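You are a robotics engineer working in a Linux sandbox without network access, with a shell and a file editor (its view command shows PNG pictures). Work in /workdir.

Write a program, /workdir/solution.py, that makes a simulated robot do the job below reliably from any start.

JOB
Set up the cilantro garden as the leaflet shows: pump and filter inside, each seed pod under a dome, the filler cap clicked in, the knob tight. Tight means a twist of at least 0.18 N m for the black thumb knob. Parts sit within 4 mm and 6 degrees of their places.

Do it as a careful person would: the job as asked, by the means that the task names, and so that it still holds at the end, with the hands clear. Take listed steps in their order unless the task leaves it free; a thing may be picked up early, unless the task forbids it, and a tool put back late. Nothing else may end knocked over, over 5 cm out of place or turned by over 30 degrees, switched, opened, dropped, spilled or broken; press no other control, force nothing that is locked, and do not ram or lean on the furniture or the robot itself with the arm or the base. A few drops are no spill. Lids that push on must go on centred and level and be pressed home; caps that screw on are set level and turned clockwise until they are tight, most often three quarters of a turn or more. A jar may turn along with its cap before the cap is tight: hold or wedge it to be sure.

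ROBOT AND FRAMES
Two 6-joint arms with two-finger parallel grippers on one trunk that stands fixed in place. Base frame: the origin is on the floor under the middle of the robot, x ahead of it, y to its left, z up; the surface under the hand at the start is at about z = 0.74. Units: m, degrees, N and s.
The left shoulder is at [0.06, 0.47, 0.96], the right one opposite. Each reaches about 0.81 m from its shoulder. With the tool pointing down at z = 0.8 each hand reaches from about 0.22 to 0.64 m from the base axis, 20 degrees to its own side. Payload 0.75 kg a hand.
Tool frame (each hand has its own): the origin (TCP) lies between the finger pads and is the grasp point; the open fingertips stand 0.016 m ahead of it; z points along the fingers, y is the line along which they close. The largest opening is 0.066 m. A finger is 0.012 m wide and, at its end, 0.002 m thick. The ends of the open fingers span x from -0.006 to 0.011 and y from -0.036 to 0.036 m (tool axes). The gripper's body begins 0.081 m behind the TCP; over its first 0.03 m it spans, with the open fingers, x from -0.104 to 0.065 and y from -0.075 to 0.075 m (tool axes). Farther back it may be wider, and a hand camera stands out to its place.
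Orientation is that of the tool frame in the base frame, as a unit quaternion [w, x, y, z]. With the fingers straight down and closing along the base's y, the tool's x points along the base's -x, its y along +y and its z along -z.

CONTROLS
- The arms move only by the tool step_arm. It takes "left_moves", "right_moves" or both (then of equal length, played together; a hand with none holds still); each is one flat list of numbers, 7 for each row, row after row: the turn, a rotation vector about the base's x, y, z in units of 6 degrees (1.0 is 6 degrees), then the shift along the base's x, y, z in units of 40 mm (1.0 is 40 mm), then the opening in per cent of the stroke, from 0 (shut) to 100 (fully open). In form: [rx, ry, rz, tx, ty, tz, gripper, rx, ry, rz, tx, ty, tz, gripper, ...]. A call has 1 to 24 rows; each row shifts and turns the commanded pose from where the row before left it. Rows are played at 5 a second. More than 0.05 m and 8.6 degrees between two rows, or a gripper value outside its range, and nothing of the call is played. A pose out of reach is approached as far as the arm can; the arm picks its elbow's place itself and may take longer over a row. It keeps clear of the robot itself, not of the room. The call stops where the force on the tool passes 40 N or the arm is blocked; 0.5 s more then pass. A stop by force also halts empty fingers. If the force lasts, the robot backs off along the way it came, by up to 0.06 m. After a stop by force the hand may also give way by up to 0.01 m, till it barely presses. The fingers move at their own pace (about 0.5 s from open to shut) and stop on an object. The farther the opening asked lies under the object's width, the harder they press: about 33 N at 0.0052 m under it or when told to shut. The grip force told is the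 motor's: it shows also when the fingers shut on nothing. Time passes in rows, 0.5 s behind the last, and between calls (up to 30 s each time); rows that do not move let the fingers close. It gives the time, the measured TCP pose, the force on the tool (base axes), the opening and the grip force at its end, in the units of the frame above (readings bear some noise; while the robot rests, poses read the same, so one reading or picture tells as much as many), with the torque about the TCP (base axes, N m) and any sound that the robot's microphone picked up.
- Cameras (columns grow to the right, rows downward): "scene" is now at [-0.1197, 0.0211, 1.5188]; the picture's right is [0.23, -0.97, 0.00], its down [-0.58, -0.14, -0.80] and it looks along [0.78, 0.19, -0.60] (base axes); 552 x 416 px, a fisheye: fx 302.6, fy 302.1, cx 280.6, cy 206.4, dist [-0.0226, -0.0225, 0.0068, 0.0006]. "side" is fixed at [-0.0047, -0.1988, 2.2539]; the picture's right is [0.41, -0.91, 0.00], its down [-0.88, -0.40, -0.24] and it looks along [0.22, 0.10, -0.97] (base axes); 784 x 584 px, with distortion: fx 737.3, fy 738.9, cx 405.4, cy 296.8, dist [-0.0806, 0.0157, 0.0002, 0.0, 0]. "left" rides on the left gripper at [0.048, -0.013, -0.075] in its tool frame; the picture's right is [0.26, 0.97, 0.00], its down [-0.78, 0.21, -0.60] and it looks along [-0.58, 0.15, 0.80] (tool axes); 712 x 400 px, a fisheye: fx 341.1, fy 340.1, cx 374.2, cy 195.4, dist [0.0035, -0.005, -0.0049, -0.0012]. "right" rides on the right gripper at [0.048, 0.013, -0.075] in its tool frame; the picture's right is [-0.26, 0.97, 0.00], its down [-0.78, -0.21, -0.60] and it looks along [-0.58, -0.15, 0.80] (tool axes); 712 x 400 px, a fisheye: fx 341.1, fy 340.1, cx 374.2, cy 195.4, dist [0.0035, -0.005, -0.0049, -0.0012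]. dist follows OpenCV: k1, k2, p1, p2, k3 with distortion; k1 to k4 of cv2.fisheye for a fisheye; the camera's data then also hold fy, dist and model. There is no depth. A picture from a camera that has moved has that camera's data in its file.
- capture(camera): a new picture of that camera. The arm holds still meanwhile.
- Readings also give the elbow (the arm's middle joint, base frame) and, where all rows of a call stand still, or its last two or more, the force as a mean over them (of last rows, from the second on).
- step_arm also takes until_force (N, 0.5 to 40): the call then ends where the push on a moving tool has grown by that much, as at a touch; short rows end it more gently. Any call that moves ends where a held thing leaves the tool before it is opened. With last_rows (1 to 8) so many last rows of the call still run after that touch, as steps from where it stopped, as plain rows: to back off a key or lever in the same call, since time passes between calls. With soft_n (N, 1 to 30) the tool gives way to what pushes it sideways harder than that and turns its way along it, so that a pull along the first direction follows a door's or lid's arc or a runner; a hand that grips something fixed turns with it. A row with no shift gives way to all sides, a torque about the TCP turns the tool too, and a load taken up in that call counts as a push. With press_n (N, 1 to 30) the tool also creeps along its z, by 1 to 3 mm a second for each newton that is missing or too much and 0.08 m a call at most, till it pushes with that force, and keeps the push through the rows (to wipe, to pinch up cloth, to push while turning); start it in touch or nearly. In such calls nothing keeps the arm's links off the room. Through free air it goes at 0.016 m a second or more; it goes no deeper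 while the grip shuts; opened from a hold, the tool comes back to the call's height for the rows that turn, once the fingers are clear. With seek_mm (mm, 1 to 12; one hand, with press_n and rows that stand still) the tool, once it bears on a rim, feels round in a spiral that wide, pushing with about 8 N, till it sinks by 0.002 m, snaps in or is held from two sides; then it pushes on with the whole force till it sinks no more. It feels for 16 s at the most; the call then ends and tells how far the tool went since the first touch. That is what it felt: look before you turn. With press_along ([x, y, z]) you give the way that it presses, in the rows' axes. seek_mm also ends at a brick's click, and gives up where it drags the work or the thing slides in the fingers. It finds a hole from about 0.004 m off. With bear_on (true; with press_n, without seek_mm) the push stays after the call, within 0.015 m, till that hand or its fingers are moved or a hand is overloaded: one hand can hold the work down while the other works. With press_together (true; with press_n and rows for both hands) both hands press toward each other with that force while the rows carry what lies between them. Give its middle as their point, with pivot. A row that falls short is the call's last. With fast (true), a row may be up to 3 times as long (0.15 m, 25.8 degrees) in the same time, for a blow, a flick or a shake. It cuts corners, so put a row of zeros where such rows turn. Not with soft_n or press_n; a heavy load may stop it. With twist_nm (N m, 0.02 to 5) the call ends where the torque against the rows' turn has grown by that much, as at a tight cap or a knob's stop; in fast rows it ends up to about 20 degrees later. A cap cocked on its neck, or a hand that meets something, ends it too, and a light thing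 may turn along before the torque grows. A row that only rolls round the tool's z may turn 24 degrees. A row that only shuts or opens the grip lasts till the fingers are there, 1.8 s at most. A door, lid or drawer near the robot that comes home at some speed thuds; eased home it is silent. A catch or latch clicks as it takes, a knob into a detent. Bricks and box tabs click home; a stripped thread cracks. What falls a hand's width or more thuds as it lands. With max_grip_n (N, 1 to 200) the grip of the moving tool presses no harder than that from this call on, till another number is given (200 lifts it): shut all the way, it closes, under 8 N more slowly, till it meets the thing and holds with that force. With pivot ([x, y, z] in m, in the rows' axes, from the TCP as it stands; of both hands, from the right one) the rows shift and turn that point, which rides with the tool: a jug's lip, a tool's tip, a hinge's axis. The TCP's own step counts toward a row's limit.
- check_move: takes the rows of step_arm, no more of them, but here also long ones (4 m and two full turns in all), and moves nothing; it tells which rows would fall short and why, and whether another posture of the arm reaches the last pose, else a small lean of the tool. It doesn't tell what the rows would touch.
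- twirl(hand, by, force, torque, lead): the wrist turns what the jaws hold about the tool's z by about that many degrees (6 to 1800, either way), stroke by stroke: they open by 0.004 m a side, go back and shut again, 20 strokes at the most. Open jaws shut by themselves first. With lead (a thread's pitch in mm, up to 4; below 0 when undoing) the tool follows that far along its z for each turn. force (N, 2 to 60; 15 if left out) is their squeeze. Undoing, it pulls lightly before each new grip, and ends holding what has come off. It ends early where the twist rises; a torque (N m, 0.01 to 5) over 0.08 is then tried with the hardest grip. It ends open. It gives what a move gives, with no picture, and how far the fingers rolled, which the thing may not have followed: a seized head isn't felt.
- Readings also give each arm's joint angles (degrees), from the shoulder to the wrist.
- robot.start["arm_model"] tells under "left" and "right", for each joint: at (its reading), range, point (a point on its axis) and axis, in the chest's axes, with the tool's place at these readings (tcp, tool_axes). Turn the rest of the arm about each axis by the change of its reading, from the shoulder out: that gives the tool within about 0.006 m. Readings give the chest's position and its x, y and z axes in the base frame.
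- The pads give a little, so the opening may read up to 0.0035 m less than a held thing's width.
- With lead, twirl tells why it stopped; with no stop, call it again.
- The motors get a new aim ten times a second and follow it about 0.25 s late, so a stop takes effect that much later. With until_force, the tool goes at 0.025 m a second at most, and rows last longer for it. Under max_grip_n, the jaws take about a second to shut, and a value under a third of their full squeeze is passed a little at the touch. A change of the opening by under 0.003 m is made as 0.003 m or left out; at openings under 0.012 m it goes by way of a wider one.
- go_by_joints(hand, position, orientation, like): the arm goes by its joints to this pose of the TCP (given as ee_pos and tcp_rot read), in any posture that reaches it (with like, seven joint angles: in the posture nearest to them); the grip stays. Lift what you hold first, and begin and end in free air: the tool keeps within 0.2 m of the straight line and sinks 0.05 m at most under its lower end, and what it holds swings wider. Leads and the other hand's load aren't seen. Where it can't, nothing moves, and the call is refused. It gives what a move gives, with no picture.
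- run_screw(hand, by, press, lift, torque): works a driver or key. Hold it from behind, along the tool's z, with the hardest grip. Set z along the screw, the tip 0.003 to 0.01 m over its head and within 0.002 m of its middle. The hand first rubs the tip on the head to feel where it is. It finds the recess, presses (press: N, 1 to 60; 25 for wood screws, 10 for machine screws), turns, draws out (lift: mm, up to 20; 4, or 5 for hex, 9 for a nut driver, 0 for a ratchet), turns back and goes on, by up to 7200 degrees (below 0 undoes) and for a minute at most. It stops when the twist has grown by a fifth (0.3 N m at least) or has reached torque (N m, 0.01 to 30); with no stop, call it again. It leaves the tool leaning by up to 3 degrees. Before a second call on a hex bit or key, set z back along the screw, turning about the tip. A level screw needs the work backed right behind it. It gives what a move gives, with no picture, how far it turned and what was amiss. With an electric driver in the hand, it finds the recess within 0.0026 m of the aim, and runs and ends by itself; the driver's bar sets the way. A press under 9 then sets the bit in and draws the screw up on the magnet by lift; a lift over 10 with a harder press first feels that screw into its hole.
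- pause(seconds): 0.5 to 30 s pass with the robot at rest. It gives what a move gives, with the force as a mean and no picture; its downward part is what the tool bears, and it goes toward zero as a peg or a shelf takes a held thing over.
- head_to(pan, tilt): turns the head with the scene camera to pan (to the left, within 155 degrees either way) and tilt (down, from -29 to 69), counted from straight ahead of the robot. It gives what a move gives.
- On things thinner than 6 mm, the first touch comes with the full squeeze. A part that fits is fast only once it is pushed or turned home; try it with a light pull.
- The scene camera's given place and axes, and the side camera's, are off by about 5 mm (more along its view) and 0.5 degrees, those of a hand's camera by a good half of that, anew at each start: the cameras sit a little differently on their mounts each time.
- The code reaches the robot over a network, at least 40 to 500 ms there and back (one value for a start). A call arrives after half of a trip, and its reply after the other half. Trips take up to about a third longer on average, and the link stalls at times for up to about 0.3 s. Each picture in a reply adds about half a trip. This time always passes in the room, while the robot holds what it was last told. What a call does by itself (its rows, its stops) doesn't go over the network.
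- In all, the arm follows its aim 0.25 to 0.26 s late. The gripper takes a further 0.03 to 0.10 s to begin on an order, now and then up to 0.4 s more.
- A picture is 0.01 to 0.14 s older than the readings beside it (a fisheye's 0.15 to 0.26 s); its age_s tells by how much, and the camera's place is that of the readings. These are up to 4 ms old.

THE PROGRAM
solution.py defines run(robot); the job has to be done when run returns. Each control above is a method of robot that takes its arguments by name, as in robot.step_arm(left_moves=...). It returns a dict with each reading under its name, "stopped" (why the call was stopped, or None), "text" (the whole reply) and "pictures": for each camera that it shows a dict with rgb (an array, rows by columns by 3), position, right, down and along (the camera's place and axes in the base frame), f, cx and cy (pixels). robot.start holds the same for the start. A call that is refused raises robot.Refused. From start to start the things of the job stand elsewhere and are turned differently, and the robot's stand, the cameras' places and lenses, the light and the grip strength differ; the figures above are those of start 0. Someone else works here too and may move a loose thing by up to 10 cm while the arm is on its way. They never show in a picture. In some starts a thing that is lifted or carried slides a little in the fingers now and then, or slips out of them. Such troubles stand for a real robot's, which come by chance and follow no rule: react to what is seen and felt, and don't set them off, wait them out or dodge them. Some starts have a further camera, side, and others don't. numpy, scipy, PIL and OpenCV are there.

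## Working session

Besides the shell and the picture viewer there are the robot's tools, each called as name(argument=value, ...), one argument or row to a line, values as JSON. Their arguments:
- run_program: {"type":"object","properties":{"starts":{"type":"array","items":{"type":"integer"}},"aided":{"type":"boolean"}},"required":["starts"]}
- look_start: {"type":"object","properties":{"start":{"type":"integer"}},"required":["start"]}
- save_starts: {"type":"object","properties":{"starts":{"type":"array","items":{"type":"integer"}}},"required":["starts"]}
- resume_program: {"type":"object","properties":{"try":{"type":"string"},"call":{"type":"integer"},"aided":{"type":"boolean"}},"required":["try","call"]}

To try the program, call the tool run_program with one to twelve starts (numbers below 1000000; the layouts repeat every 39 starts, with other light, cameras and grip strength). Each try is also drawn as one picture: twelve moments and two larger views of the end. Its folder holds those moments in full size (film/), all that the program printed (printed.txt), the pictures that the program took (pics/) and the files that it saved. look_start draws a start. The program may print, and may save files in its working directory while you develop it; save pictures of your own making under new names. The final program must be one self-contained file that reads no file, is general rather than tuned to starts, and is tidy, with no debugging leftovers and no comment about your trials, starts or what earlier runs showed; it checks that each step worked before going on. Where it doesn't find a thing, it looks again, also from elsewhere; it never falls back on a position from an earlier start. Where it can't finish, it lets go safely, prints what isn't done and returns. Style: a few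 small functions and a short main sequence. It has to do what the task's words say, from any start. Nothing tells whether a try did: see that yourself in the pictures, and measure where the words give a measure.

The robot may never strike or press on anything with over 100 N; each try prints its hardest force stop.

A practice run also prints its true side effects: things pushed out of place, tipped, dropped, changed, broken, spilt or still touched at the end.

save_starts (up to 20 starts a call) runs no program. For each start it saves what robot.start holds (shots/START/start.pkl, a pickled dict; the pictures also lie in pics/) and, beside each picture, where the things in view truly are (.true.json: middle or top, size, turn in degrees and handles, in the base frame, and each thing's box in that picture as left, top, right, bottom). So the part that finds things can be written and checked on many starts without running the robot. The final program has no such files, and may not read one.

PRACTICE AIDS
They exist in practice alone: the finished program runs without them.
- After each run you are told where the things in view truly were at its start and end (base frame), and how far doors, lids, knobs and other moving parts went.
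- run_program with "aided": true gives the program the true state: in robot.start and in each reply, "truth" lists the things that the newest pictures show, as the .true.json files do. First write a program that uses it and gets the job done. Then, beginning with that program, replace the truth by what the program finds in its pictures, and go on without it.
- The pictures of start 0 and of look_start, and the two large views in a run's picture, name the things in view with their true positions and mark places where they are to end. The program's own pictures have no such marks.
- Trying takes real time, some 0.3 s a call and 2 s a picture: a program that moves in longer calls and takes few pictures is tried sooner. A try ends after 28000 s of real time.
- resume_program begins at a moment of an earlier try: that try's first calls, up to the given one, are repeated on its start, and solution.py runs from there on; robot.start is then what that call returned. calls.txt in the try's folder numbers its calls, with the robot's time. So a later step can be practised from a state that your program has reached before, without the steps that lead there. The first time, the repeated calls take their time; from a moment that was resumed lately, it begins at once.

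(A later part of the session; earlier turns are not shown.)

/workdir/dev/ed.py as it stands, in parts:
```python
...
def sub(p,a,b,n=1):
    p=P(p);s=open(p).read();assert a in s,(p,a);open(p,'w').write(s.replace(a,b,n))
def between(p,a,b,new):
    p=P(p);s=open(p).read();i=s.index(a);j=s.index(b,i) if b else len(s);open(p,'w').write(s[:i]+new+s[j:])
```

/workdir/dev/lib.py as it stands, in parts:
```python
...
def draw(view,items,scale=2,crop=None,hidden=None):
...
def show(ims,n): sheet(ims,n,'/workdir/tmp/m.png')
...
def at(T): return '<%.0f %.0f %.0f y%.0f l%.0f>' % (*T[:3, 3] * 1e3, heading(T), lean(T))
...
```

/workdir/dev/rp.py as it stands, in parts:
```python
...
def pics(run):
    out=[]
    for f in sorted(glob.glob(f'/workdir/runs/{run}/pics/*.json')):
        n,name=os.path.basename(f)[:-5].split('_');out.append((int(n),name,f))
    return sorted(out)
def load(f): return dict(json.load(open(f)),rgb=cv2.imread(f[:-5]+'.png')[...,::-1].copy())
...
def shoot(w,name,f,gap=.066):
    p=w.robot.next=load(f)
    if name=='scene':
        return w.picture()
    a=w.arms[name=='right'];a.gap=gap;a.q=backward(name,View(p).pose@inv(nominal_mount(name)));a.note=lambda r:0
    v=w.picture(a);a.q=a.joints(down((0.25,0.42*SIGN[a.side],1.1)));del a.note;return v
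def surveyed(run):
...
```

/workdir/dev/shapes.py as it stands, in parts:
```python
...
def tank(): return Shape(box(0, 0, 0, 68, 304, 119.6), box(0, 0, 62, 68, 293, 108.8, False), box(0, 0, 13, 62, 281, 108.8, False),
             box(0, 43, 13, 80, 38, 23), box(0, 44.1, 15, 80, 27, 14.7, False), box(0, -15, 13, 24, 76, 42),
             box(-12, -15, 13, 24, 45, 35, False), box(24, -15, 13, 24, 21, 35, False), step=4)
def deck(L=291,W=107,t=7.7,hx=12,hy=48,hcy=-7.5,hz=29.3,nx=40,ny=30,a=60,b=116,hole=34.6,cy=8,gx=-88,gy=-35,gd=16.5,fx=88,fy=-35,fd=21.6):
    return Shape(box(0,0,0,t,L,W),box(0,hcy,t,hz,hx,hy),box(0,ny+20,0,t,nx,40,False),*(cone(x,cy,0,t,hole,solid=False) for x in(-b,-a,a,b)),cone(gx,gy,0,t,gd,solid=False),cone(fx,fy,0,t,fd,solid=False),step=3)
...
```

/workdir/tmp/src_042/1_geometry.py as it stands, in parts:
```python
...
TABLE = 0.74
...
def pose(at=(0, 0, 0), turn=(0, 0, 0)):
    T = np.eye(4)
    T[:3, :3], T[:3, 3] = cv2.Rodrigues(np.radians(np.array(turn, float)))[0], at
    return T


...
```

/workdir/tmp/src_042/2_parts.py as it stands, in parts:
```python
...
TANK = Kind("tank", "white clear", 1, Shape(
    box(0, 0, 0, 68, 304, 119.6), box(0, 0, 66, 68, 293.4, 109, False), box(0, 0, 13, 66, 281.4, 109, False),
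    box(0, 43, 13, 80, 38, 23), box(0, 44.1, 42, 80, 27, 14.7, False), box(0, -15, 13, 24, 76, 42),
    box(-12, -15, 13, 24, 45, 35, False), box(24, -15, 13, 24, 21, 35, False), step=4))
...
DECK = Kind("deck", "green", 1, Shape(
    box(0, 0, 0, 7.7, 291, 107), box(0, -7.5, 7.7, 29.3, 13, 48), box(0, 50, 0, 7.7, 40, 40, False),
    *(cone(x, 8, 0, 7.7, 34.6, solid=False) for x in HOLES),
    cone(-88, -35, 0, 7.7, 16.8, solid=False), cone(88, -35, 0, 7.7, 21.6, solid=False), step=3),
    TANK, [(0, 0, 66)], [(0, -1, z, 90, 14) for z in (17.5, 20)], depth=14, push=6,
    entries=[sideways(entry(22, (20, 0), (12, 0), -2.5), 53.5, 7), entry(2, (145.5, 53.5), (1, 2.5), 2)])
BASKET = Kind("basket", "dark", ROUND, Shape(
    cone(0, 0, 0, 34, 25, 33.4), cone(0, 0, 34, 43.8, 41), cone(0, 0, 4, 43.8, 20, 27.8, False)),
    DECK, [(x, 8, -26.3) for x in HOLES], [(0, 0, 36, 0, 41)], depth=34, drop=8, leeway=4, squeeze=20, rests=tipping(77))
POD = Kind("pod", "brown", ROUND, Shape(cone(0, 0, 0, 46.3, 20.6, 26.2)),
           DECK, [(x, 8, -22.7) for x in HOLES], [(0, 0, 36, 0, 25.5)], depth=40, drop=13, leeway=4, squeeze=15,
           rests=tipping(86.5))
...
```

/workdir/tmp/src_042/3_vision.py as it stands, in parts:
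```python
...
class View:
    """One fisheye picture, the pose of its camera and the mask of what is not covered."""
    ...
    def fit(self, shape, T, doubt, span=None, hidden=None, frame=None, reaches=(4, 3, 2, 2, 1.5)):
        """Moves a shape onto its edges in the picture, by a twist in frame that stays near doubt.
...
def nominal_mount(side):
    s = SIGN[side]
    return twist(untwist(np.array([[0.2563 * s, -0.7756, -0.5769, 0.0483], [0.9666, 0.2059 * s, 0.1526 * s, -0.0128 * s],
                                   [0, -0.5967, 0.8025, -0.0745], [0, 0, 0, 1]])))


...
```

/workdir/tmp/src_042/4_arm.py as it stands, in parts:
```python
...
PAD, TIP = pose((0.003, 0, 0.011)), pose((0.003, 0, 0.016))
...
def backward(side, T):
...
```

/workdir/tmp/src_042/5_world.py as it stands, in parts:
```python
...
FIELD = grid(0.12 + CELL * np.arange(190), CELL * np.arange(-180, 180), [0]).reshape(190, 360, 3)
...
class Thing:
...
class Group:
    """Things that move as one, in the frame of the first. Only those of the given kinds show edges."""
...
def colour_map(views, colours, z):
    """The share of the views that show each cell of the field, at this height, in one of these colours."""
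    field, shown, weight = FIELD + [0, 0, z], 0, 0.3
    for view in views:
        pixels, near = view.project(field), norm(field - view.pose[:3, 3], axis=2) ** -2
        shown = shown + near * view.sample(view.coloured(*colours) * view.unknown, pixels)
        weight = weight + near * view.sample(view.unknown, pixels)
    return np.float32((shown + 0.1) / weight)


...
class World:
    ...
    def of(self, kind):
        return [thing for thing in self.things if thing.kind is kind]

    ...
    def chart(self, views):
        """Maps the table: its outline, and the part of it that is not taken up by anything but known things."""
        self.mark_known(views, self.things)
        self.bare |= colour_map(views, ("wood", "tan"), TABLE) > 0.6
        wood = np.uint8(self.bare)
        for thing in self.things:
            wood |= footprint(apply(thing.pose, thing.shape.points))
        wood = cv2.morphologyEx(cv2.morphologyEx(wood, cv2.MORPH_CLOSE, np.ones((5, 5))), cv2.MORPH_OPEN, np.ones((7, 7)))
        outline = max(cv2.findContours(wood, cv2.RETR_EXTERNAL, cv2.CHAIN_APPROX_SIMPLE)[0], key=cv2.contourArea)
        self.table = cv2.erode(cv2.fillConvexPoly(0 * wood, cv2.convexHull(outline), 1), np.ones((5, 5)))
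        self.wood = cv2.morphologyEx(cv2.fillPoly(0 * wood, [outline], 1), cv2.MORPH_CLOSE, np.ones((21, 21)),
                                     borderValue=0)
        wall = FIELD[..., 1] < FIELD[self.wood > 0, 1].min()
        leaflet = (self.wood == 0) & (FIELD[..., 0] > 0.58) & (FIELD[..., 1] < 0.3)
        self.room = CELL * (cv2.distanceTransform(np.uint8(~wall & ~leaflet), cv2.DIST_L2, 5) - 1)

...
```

View /workdir/tmp/m1.png

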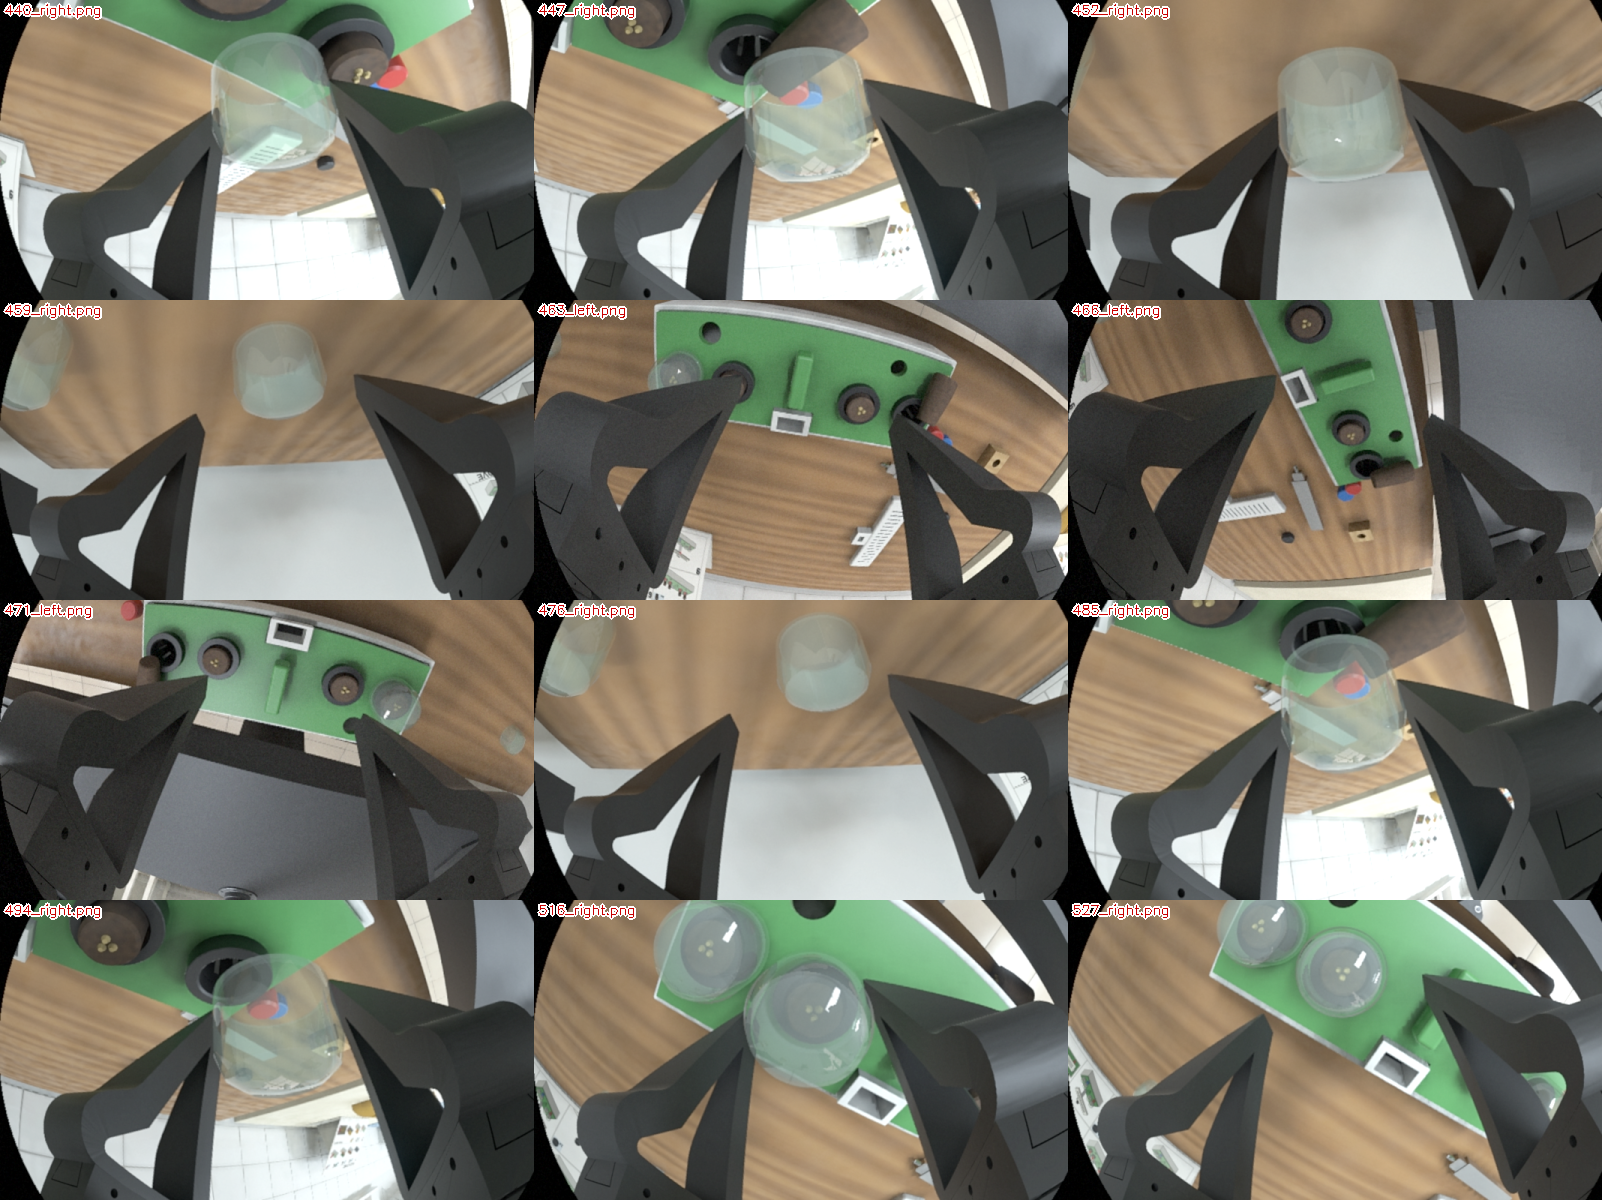

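View /workdir/tmp/m2.png

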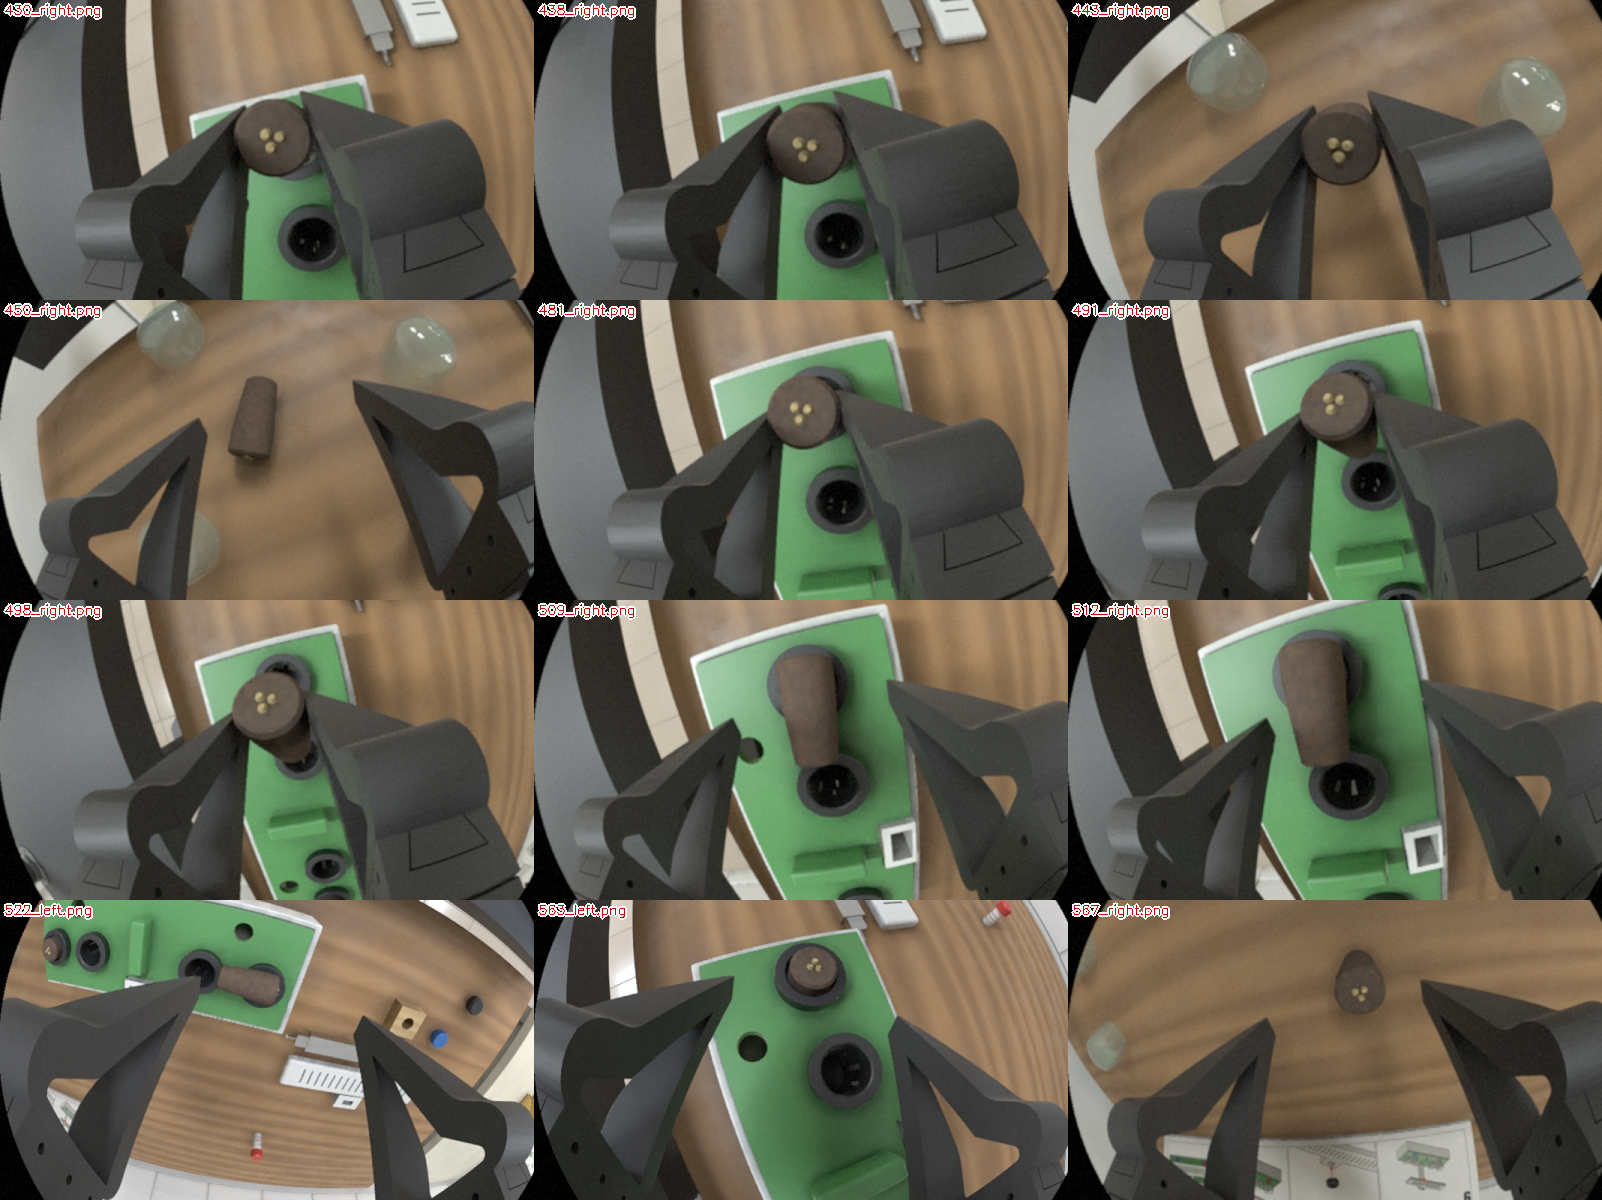

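View /workdir/tmp/m.png

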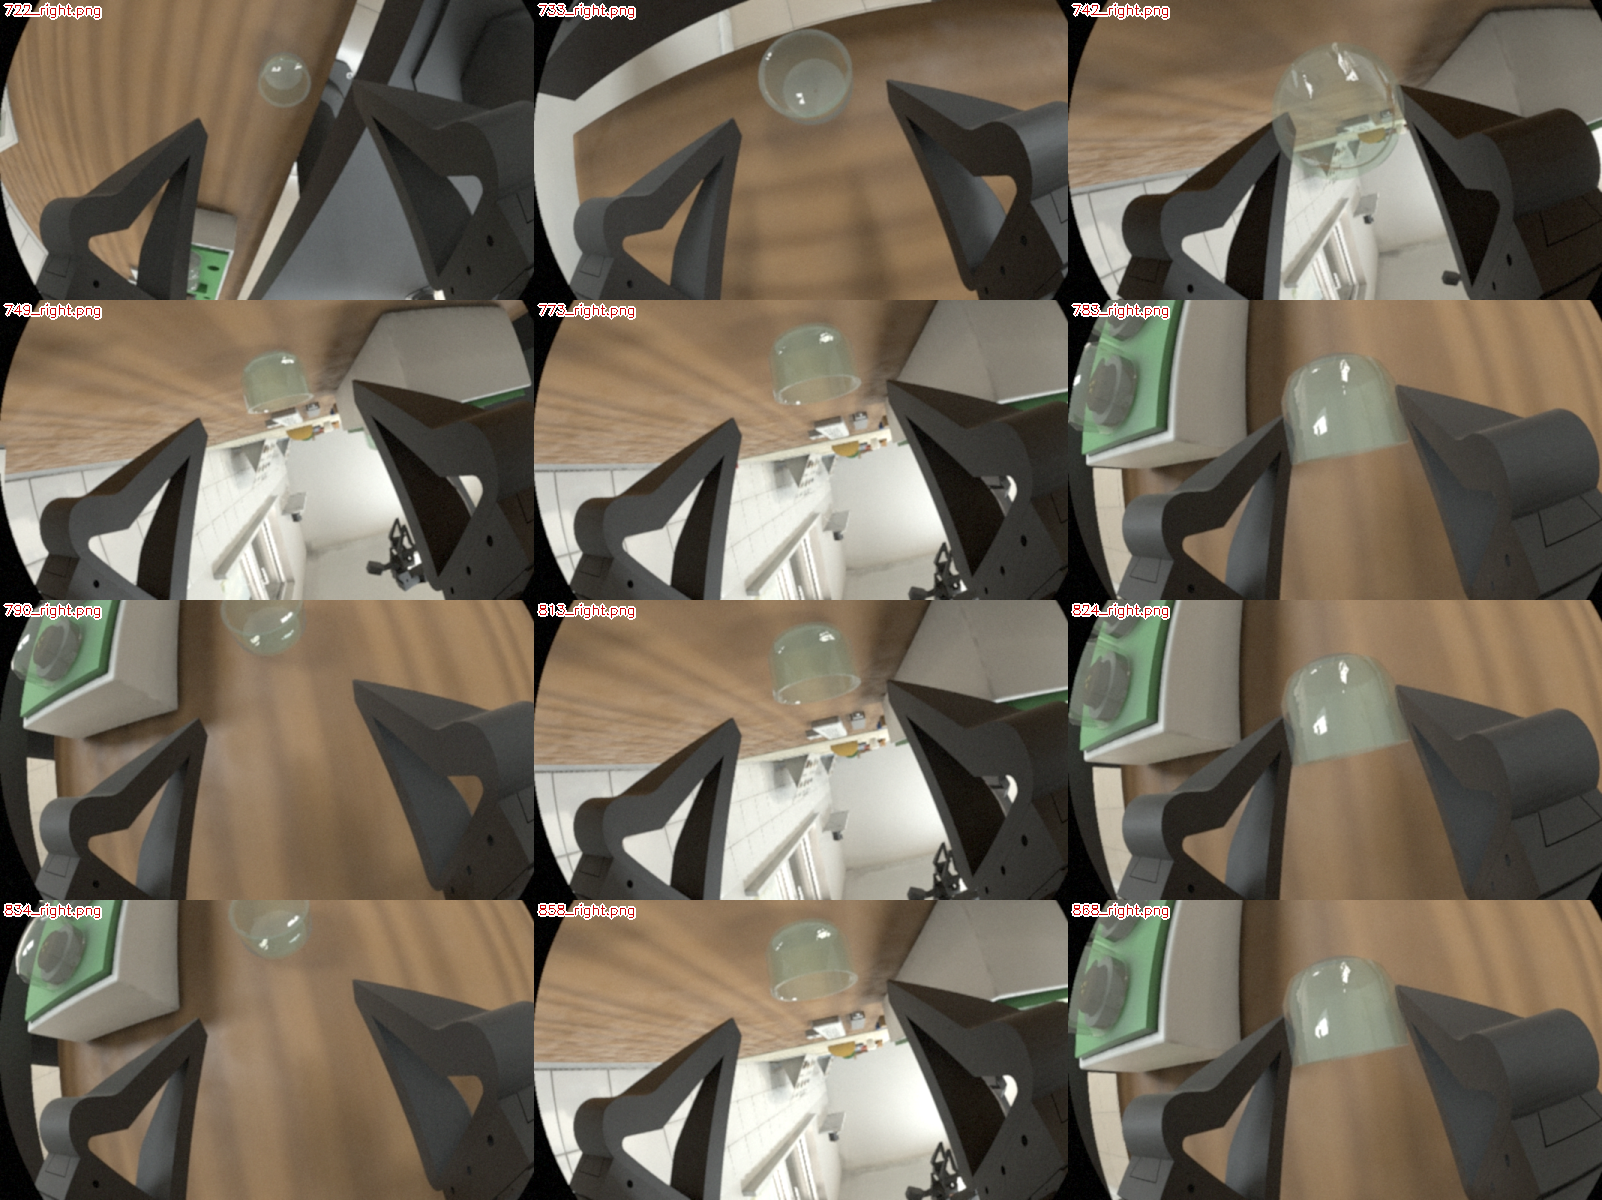

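```bash
cd /workdir/dev; . ~/.env; python - <<'E'
from ed import *
sub(5,"field, shown, weight = FIELD + [0, 0, z], 0, 0.3","field, shown, weight = FIELD + [0, 0, z], 0 * FIELD[..., 0], 0.3")
between(5,'        outline = max(cv2.findContours','        wall = FIELD','''        outlines = cv2.findContours(wood, cv2.RETR_EXTERNAL, cv2.CHAIN_APPROX_SIMPLE)[0]
        outlines = [outline for outline in outlines if cv2.contourArea(outline) >= max(map(cv2.contourArea, outlines)) / 6]
        self.table = cv2.erode(cv2.fillConvexPoly(0 * wood, cv2.convexHull(np.vstack(outlines)), 1), np.ones((5, 5)))
        self.wood = cv2.morphologyEx(cv2.fillPoly(0 * wood, outlines, 1), cv2.MORPH_CLOSE, np.ones((21, 21)), borderValue=0)
''')
E
rm ../tmp/w_042_start76.pkl; (for s in 76 74 70; do OMP_NUM_THREADS=1 python rp.py 042_start$s > ../tmp/s$s.txt 2>&1; done &) ; cat > t45.py <<'E'
from rp import *
w=surveyed('042_start68');F={n:(s,f) for n,s,f in pics('042_start68')}
w.things=w.of(TANK)+w.of(DECK);tank,deck=w.things;tank.pose=pose((.30,.03,TABLE),(0,0,-89));deck.home=DECK.homes[0];deck.pose=tank.pose@deck.home
for k in (BASKET,POD):
    for h in k.homes: t=Thing(k,deck.pose@h);t.home=h;w.things.append(t)
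ims=[];last=None
for n in (380,402,415,427,440,447,463,485,494,527):
    v=shoot(w,*F[n],gap=.047 if n in(415,440,447,485,494) else .066)
    G=Group(w.things,TANK,DECK,BASKET)
    T,s,_=v.fit(G,tank.pose,[.01,.01,.002,.3,.3,2],[.035,.035,0,0,0,7]);H=v.pose@inv(w.arms[F[n][0]=='right'].mount)
    if n==427: last=T
    print(n,at(T),'%.2f'%s,'pad',at(H@PAD), '' if last is None else '%.2f'%(lambda o:o[1])(v.fit(DECK.shape,last@deck.home,[.003,.003,.001,.4,.4,2],[.008,.008,0,0,0,1.3],None)))
    ims.append(draw(v,[(G,T)],.75))
show(ims,3)
E
OMP_NUM_THREADS=1 python t45.py; cat ../tmp/s76.txt; sed -n 1,60p src/7_tank.py
```

```text
380 <304 28 743 y-94 l0> 0.75 pad <308 -33 888 y-154 l179> 
402 <304 28 742 y-94 l0> 0.70 pad <312 82 888 y40 l168> 
415 <304 28 742 y-94 l0> 0.60 pad <309 -93 855 y-139 l180> 
427 <305 28 742 y-94 l0> 0.71 pad <304 -91 886 y-139 l179> 0.55
440 <303 33 743 y-94 l0> 0.62 pad <347 128 845 y-126 l152> 0.48
447 <290 37 743 y-87 l0> 0.43 pad <269 166 866 y-120 l153> 0.15
463 <290 37 741 y-87 l0> 0.67 pad <245 40 949 y-180 l179> 0.24
485 <288 37 744 y-87 l0> 0.57 pad <289 156 865 y-119 l150> 0.15
494 <289 37 743 y-87 l0> 0.60 pad <271 158 853 y-116 l151> 0.10
527 <290 35 742 y-87 l0> 0.63 pad <307 -15 879 y-132 l163> 0.16
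22 deck<342 -43 740 y-104 l0> tank<512 -72 740 y-92 l0> lamp<749 306 740 y-64 l0> post<512 321 747 y-15 l90> gauge<380 207 740 y0 l0> cap<376 148 740 y0 l0> filter<464 112 740 y100 l0> basket<418 -424 740 y-1 l0> pump<697 107 740 y79 l0> knob<276 192 740 y-0 l0> basket<576 -337 740 y0 l0> basket<679 -206 740 y-0 l0> basket<620 -432 740 y1 l0> pod<395 -364 740 y-0 l0> pod<521 -563 740 y0 l0> pod<329 -254 740 y0 l0> pod<613 -241 740 y-0 l0> dome<697 -112 740 y0 l0> dome<532 -425 740 y0 l0> dome<422 -498 740 y-2 l0> dome<305 -371 740 y0 l0> block<389 301 740 y0 l0>
[-0.1  0.1  0.1  0.3  2.   0.2 -0.   0.2  0.3 -0.2  0.2  0.   1.2  1.2  1.2]
[-0.3  0.2 -0.3  1.1  1.4 -1.4  0.5  0.5  0.6 -0.1 -0.  -0.   0.1 -1.   2.1]
# ---------------------------------------------------------------- bringing the tank within reach

BENCHES = 0.313 + 0.032j, 0.286 + 0.012j
SHELF = pose((0.115, 0.0, 0.833))
PINCHES = [(complex(x, y), 0) for x in (-0.1, -0.055, 0.055, 0.1) for y in (-0.0571, 0.0571)] + [
    (-0.0571j, 0), (-0.1463, 90), (0.1463, 90)]


def track_garden(world):
    """Finds the tank with all that is on it again, from the head. Gives that view."""
    for arm in world.arms:
        if not arm.parked:
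            park(world, arm)
    view, tank = world.picture(), world.of(TANK)[0]
    garden = Group([tank] + [thing for thing in world.garden() if thing is not tank], TANK, DECK)
    hidden, fits = hidden_by([world.plate]), []
    for x, y, yaw in grid((0, -0.07, 0.07), (0, -0.07, 0.07), (0, -14, 14, -28, 28)):
        T = pose(tank.pose[:3, 3] + [x, y, 0], (0, 0, yaw)) @ pose(-tank.pose[:3, 3]) @ tank.pose
        fits.append(view.fit(garden, T, [0.04, 0.04, 0.001, 0.1, 0.1, 8], [0.04, 0.04, 0, 0, 0, 8], hidden))
    T, share, _ = max(fits, key=lambda fit: fit[1])
    DBG("locate", view, tank, T, share)
    if share < 0.3:
        raise Trouble("the tank is lost")
    world.move_garden(flatten(T, tank.pose) @ inv(tank.pose))
    return view


def slide(place, turn, pinch, shift):
    """The tank's place and turn (complex numbers) after a point of it is pulled along a straight line."""
    lever = pinch * turn
    before = np.angle(lever * np.conj(shift))
    after = 2 * np.arctan(np.tan(before / 2) * np.exp(-np.abs(shift * lever) / (np.abs(lever) ** 2 + 0.09 ** 2)))
    swing = np.exp(1j * (after - before))
    return place + lever + shift - lever * swing, turn * swing


def tank_pose(place, turn):
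    return pose((place.real, place.imag, TABLE), (0, 0, np.angle(turn, deg=True)))


def find_bench(world):
    """The first of the places for the tank that leaves the block alone."""
    for bench in BENCHES:
        tank = Thing(TANK, tank_pose(bench, 1j))
        if all(tank.distance(apply(block.pose, BLOCK.shape.points)).min() > 0.01 for block in world.of(BLOCK)):
            break
    return bench


def off_bench(bench, place, turn):
    """How far the tank is from standing crosswise at the bench, with the post's socket in reach of the left arm."""
    socket = np.abs(place + 0.044j * turn - complex(*shoulder("left")[:2]))
    return np.abs(place - bench) + 0.12 * np.abs(turn.real) + 4 * np.maximum(0, socket - 0.532)


def reach_for(start, end):
    """How far from its shoulder the nearer arm has to reach for a pull."""
    spans = [np.maximum(*(np.abs(point - complex(*shoulder(side)[:2])) for point in (start, end))) for side in SIGN]
    return np.minimum(*spans) + (end.real < 0.25)
```

```bash
cd /workdir/dev; . ~/.env; cat > t46.py <<'E'
from rp import *
def q(run,ns):
    F={n:(s,f) for n,s,f in pics(run)}
    for n in ns:
        s,f=F[n];H=View(load(f)).pose@inv(nominal_mount(s));print(run,n,s,backward(s,H).round(0),at(H@PAD))
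q('042_start68',(347,356,430,440,447,452,485,494,504,539))
q('042_start67',(430,438,481,491,498,509))
q('042_start70',(364,373,381))
q('042_start74',(383,392,404,407,410))
E
python t46.py; sed -n 430,450p ../runs/042_start68/calls.txt | tr '\n' ';'; echo; sed -n 485,504p ../runs/042_start68/calls.txt | tr '\n' ';';echo;  sed -n 392,412p ../runs/042_start74/calls.txt | tr '\n' ';'; echo;  sed -n 373,382p ../runs/042_start70/calls.txt | tr '\n' ';'; cat ../tmp/s74.txt ../tmp/s70.txt | cut -c1-200; ls ../runs/042_start68 ../runs/042_start68/film
```

```text
042_start68 347 right [ 63.  53.  46.  15.  57. 149.] <316 144 864 y89 l152>
042_start68 356 right [ 62.  44.  60.  19.  49. 144.] <316 119 882 y89 l149>
042_start68 430 right [ 29.  20. 122. -46.  44. 115.] <421 -387 800 y130 l150>
042_start68 440 right [66. 53. 49. -5. 51. 12.] <344 128 845 y-123 l152>
042_start68 447 right [73. 54. 42. -3. 57. 11.] <265 166 866 y-117 l153>
042_start68 452 right [ 26.  29. 117. -48.  46. 123.] <434 -411 766 y122 l148>
042_start68 485 right [70. 51. 50. -0. 50.  6.] <286 157 864 y-116 l150>
042_start68 494 right [72. 51. 51. -2. 50.  6.] <268 158 853 y-113 l152>
042_start68 504 right [71. 47. 55. -2. 53.  6.] <278 134 872 y-114 l154>
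042_start68 539 right [67. 44. 60.  1. 56.  1.] <294 97 862 y-114 l160>
042_start67 430 right [ 62.  51.  53.  24.  43. 142.] <327 159 866 y87 l142>
042_start67 438 right [ 62.  50.  55.  24.  42. 141.] <330 155 865 y87 l142>
042_start67 481 right [ 63.  56.  40.  14.  61. 151.] <325 144 859 y86 l153>
042_start67 491 right [ 64.  69.  11.   9.  82. 156.] <324 142 869 y87 l159>
042_start67 498 right [ 64.  65.  11.   8.  85. 156.] <324 135 910 y88 l159>
042_start67 509 right [ 64.  70.  11.   7.  82. 156.] <325 137 852 y88 l162>
042_start70 364 right [ -2.  23. 110.   2.  76.  -1.] <343 -474 823 y179 l150>
042_start70 373 right [ 63.  52.  49.  17.  56. 147.] <315 136 859 y89 l152>
042_start70 381 right [ 61.  43.  62.  21.  49. 141.] <316 115 880 y89 l148>
042_start74 383 right [   8.   44.   65.   -8.   65. -139.] <617 -417 828 y-30 l170>
042_start74 392 right [  63.   31.   80.  -10.   64. -129.] <324 -37 874 y15 l170>
042_start74 404 right [  63.   32.   78.   -8.   68. -129.] <312 -33 877 y15 l172>
042_start74 407 right [  60.   30.   77.   -8.   71. -132.] <332 -50 894 y15 l172>
042_start74 410 right [  62.   38.   61.   -7.   79. -131.] <335 -7 903 y15 l172>
430 751.5 s pause;431 751.7 s capture;432 753.3 s step_arm;433 754.8 s step_arm;434 755.7 s step_arm;435 757.6 s step_arm;436 758.9 s step_arm;437 764.8 s step_arm;438 765.9 s step_arm;439 767.1 s pause;440 767.3 s capture;441 769.9 s step_arm;442 771.0 s step_arm;443 776.6 s step_arm;444 778.9 s step_arm;445 780.8 s step_arm;446 782.3 s step_arm;447 783.5 s pause;448 783.7 s capture;449 786.2 s step_arm;450 787.1 s step_arm;
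485 853.6 s step_arm;486 854.6 s step_arm;487 856.1 s step_arm;488 857.6 s step_arm;489 862.7 s step_arm;490 863.9 s pause;491 864.1 s capture;492 866.6 s step_arm;493 867.5 s step_arm;494 868.4 s step_arm;495 869.5 s step_arm;496 875.1 s step_arm;497 877.0 s step_arm;498 878.9 s step_arm;499 880.0 s step_arm;500 882.1 s step_arm;501 883.2 s step_arm;502 884.4 s pause;503 884.6 s capture;504 890.1 s step_arm;
392 642.7 s pause;393 642.8 s capture;394 644.4 s step_arm;395 646.1 s step_arm;396 648.1 s step_arm;397 649.6 s step_arm;398 651.2 s step_arm;399 652.3 s step_arm;400 653.4 s pause;401 653.6 s capture;402 660.7 s step_arm;403 663.0 s step_arm;404 664.1 s pause;405 664.2 s capture;406 665.9 s step_arm;407 667.4 s step_arm;408 668.2 s step_arm;409 670.0 s step_arm;410 671.2 s step_arm;411 676.2 s step_arm;412 677.3 s pause;
373 668.1 s pause;374 668.2 s capture;375 670.1 s step_arm;376 671.7 s step_arm;377 672.6 s step_arm;378 673.5 s step_arm;379 679.2 s step_arm;380 680.6 s step_arm;381 682.1 s step_arm;382 685.1 s step_arm;../runs/042_start68:
calls.txt
film
film.png
pics
printed.txt
solution.py

../runs/042_start68/film:
00_0s.png
01_31s.png
02_105s.png
03_156s.png
04_214s.png
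05_334s.png
06_459s.png
07_696s.png
08_819s.png
09_960s.png
10_1184s.png
11_1313s.pngcat: ../tmp/s70.txt: No such file or directory
```

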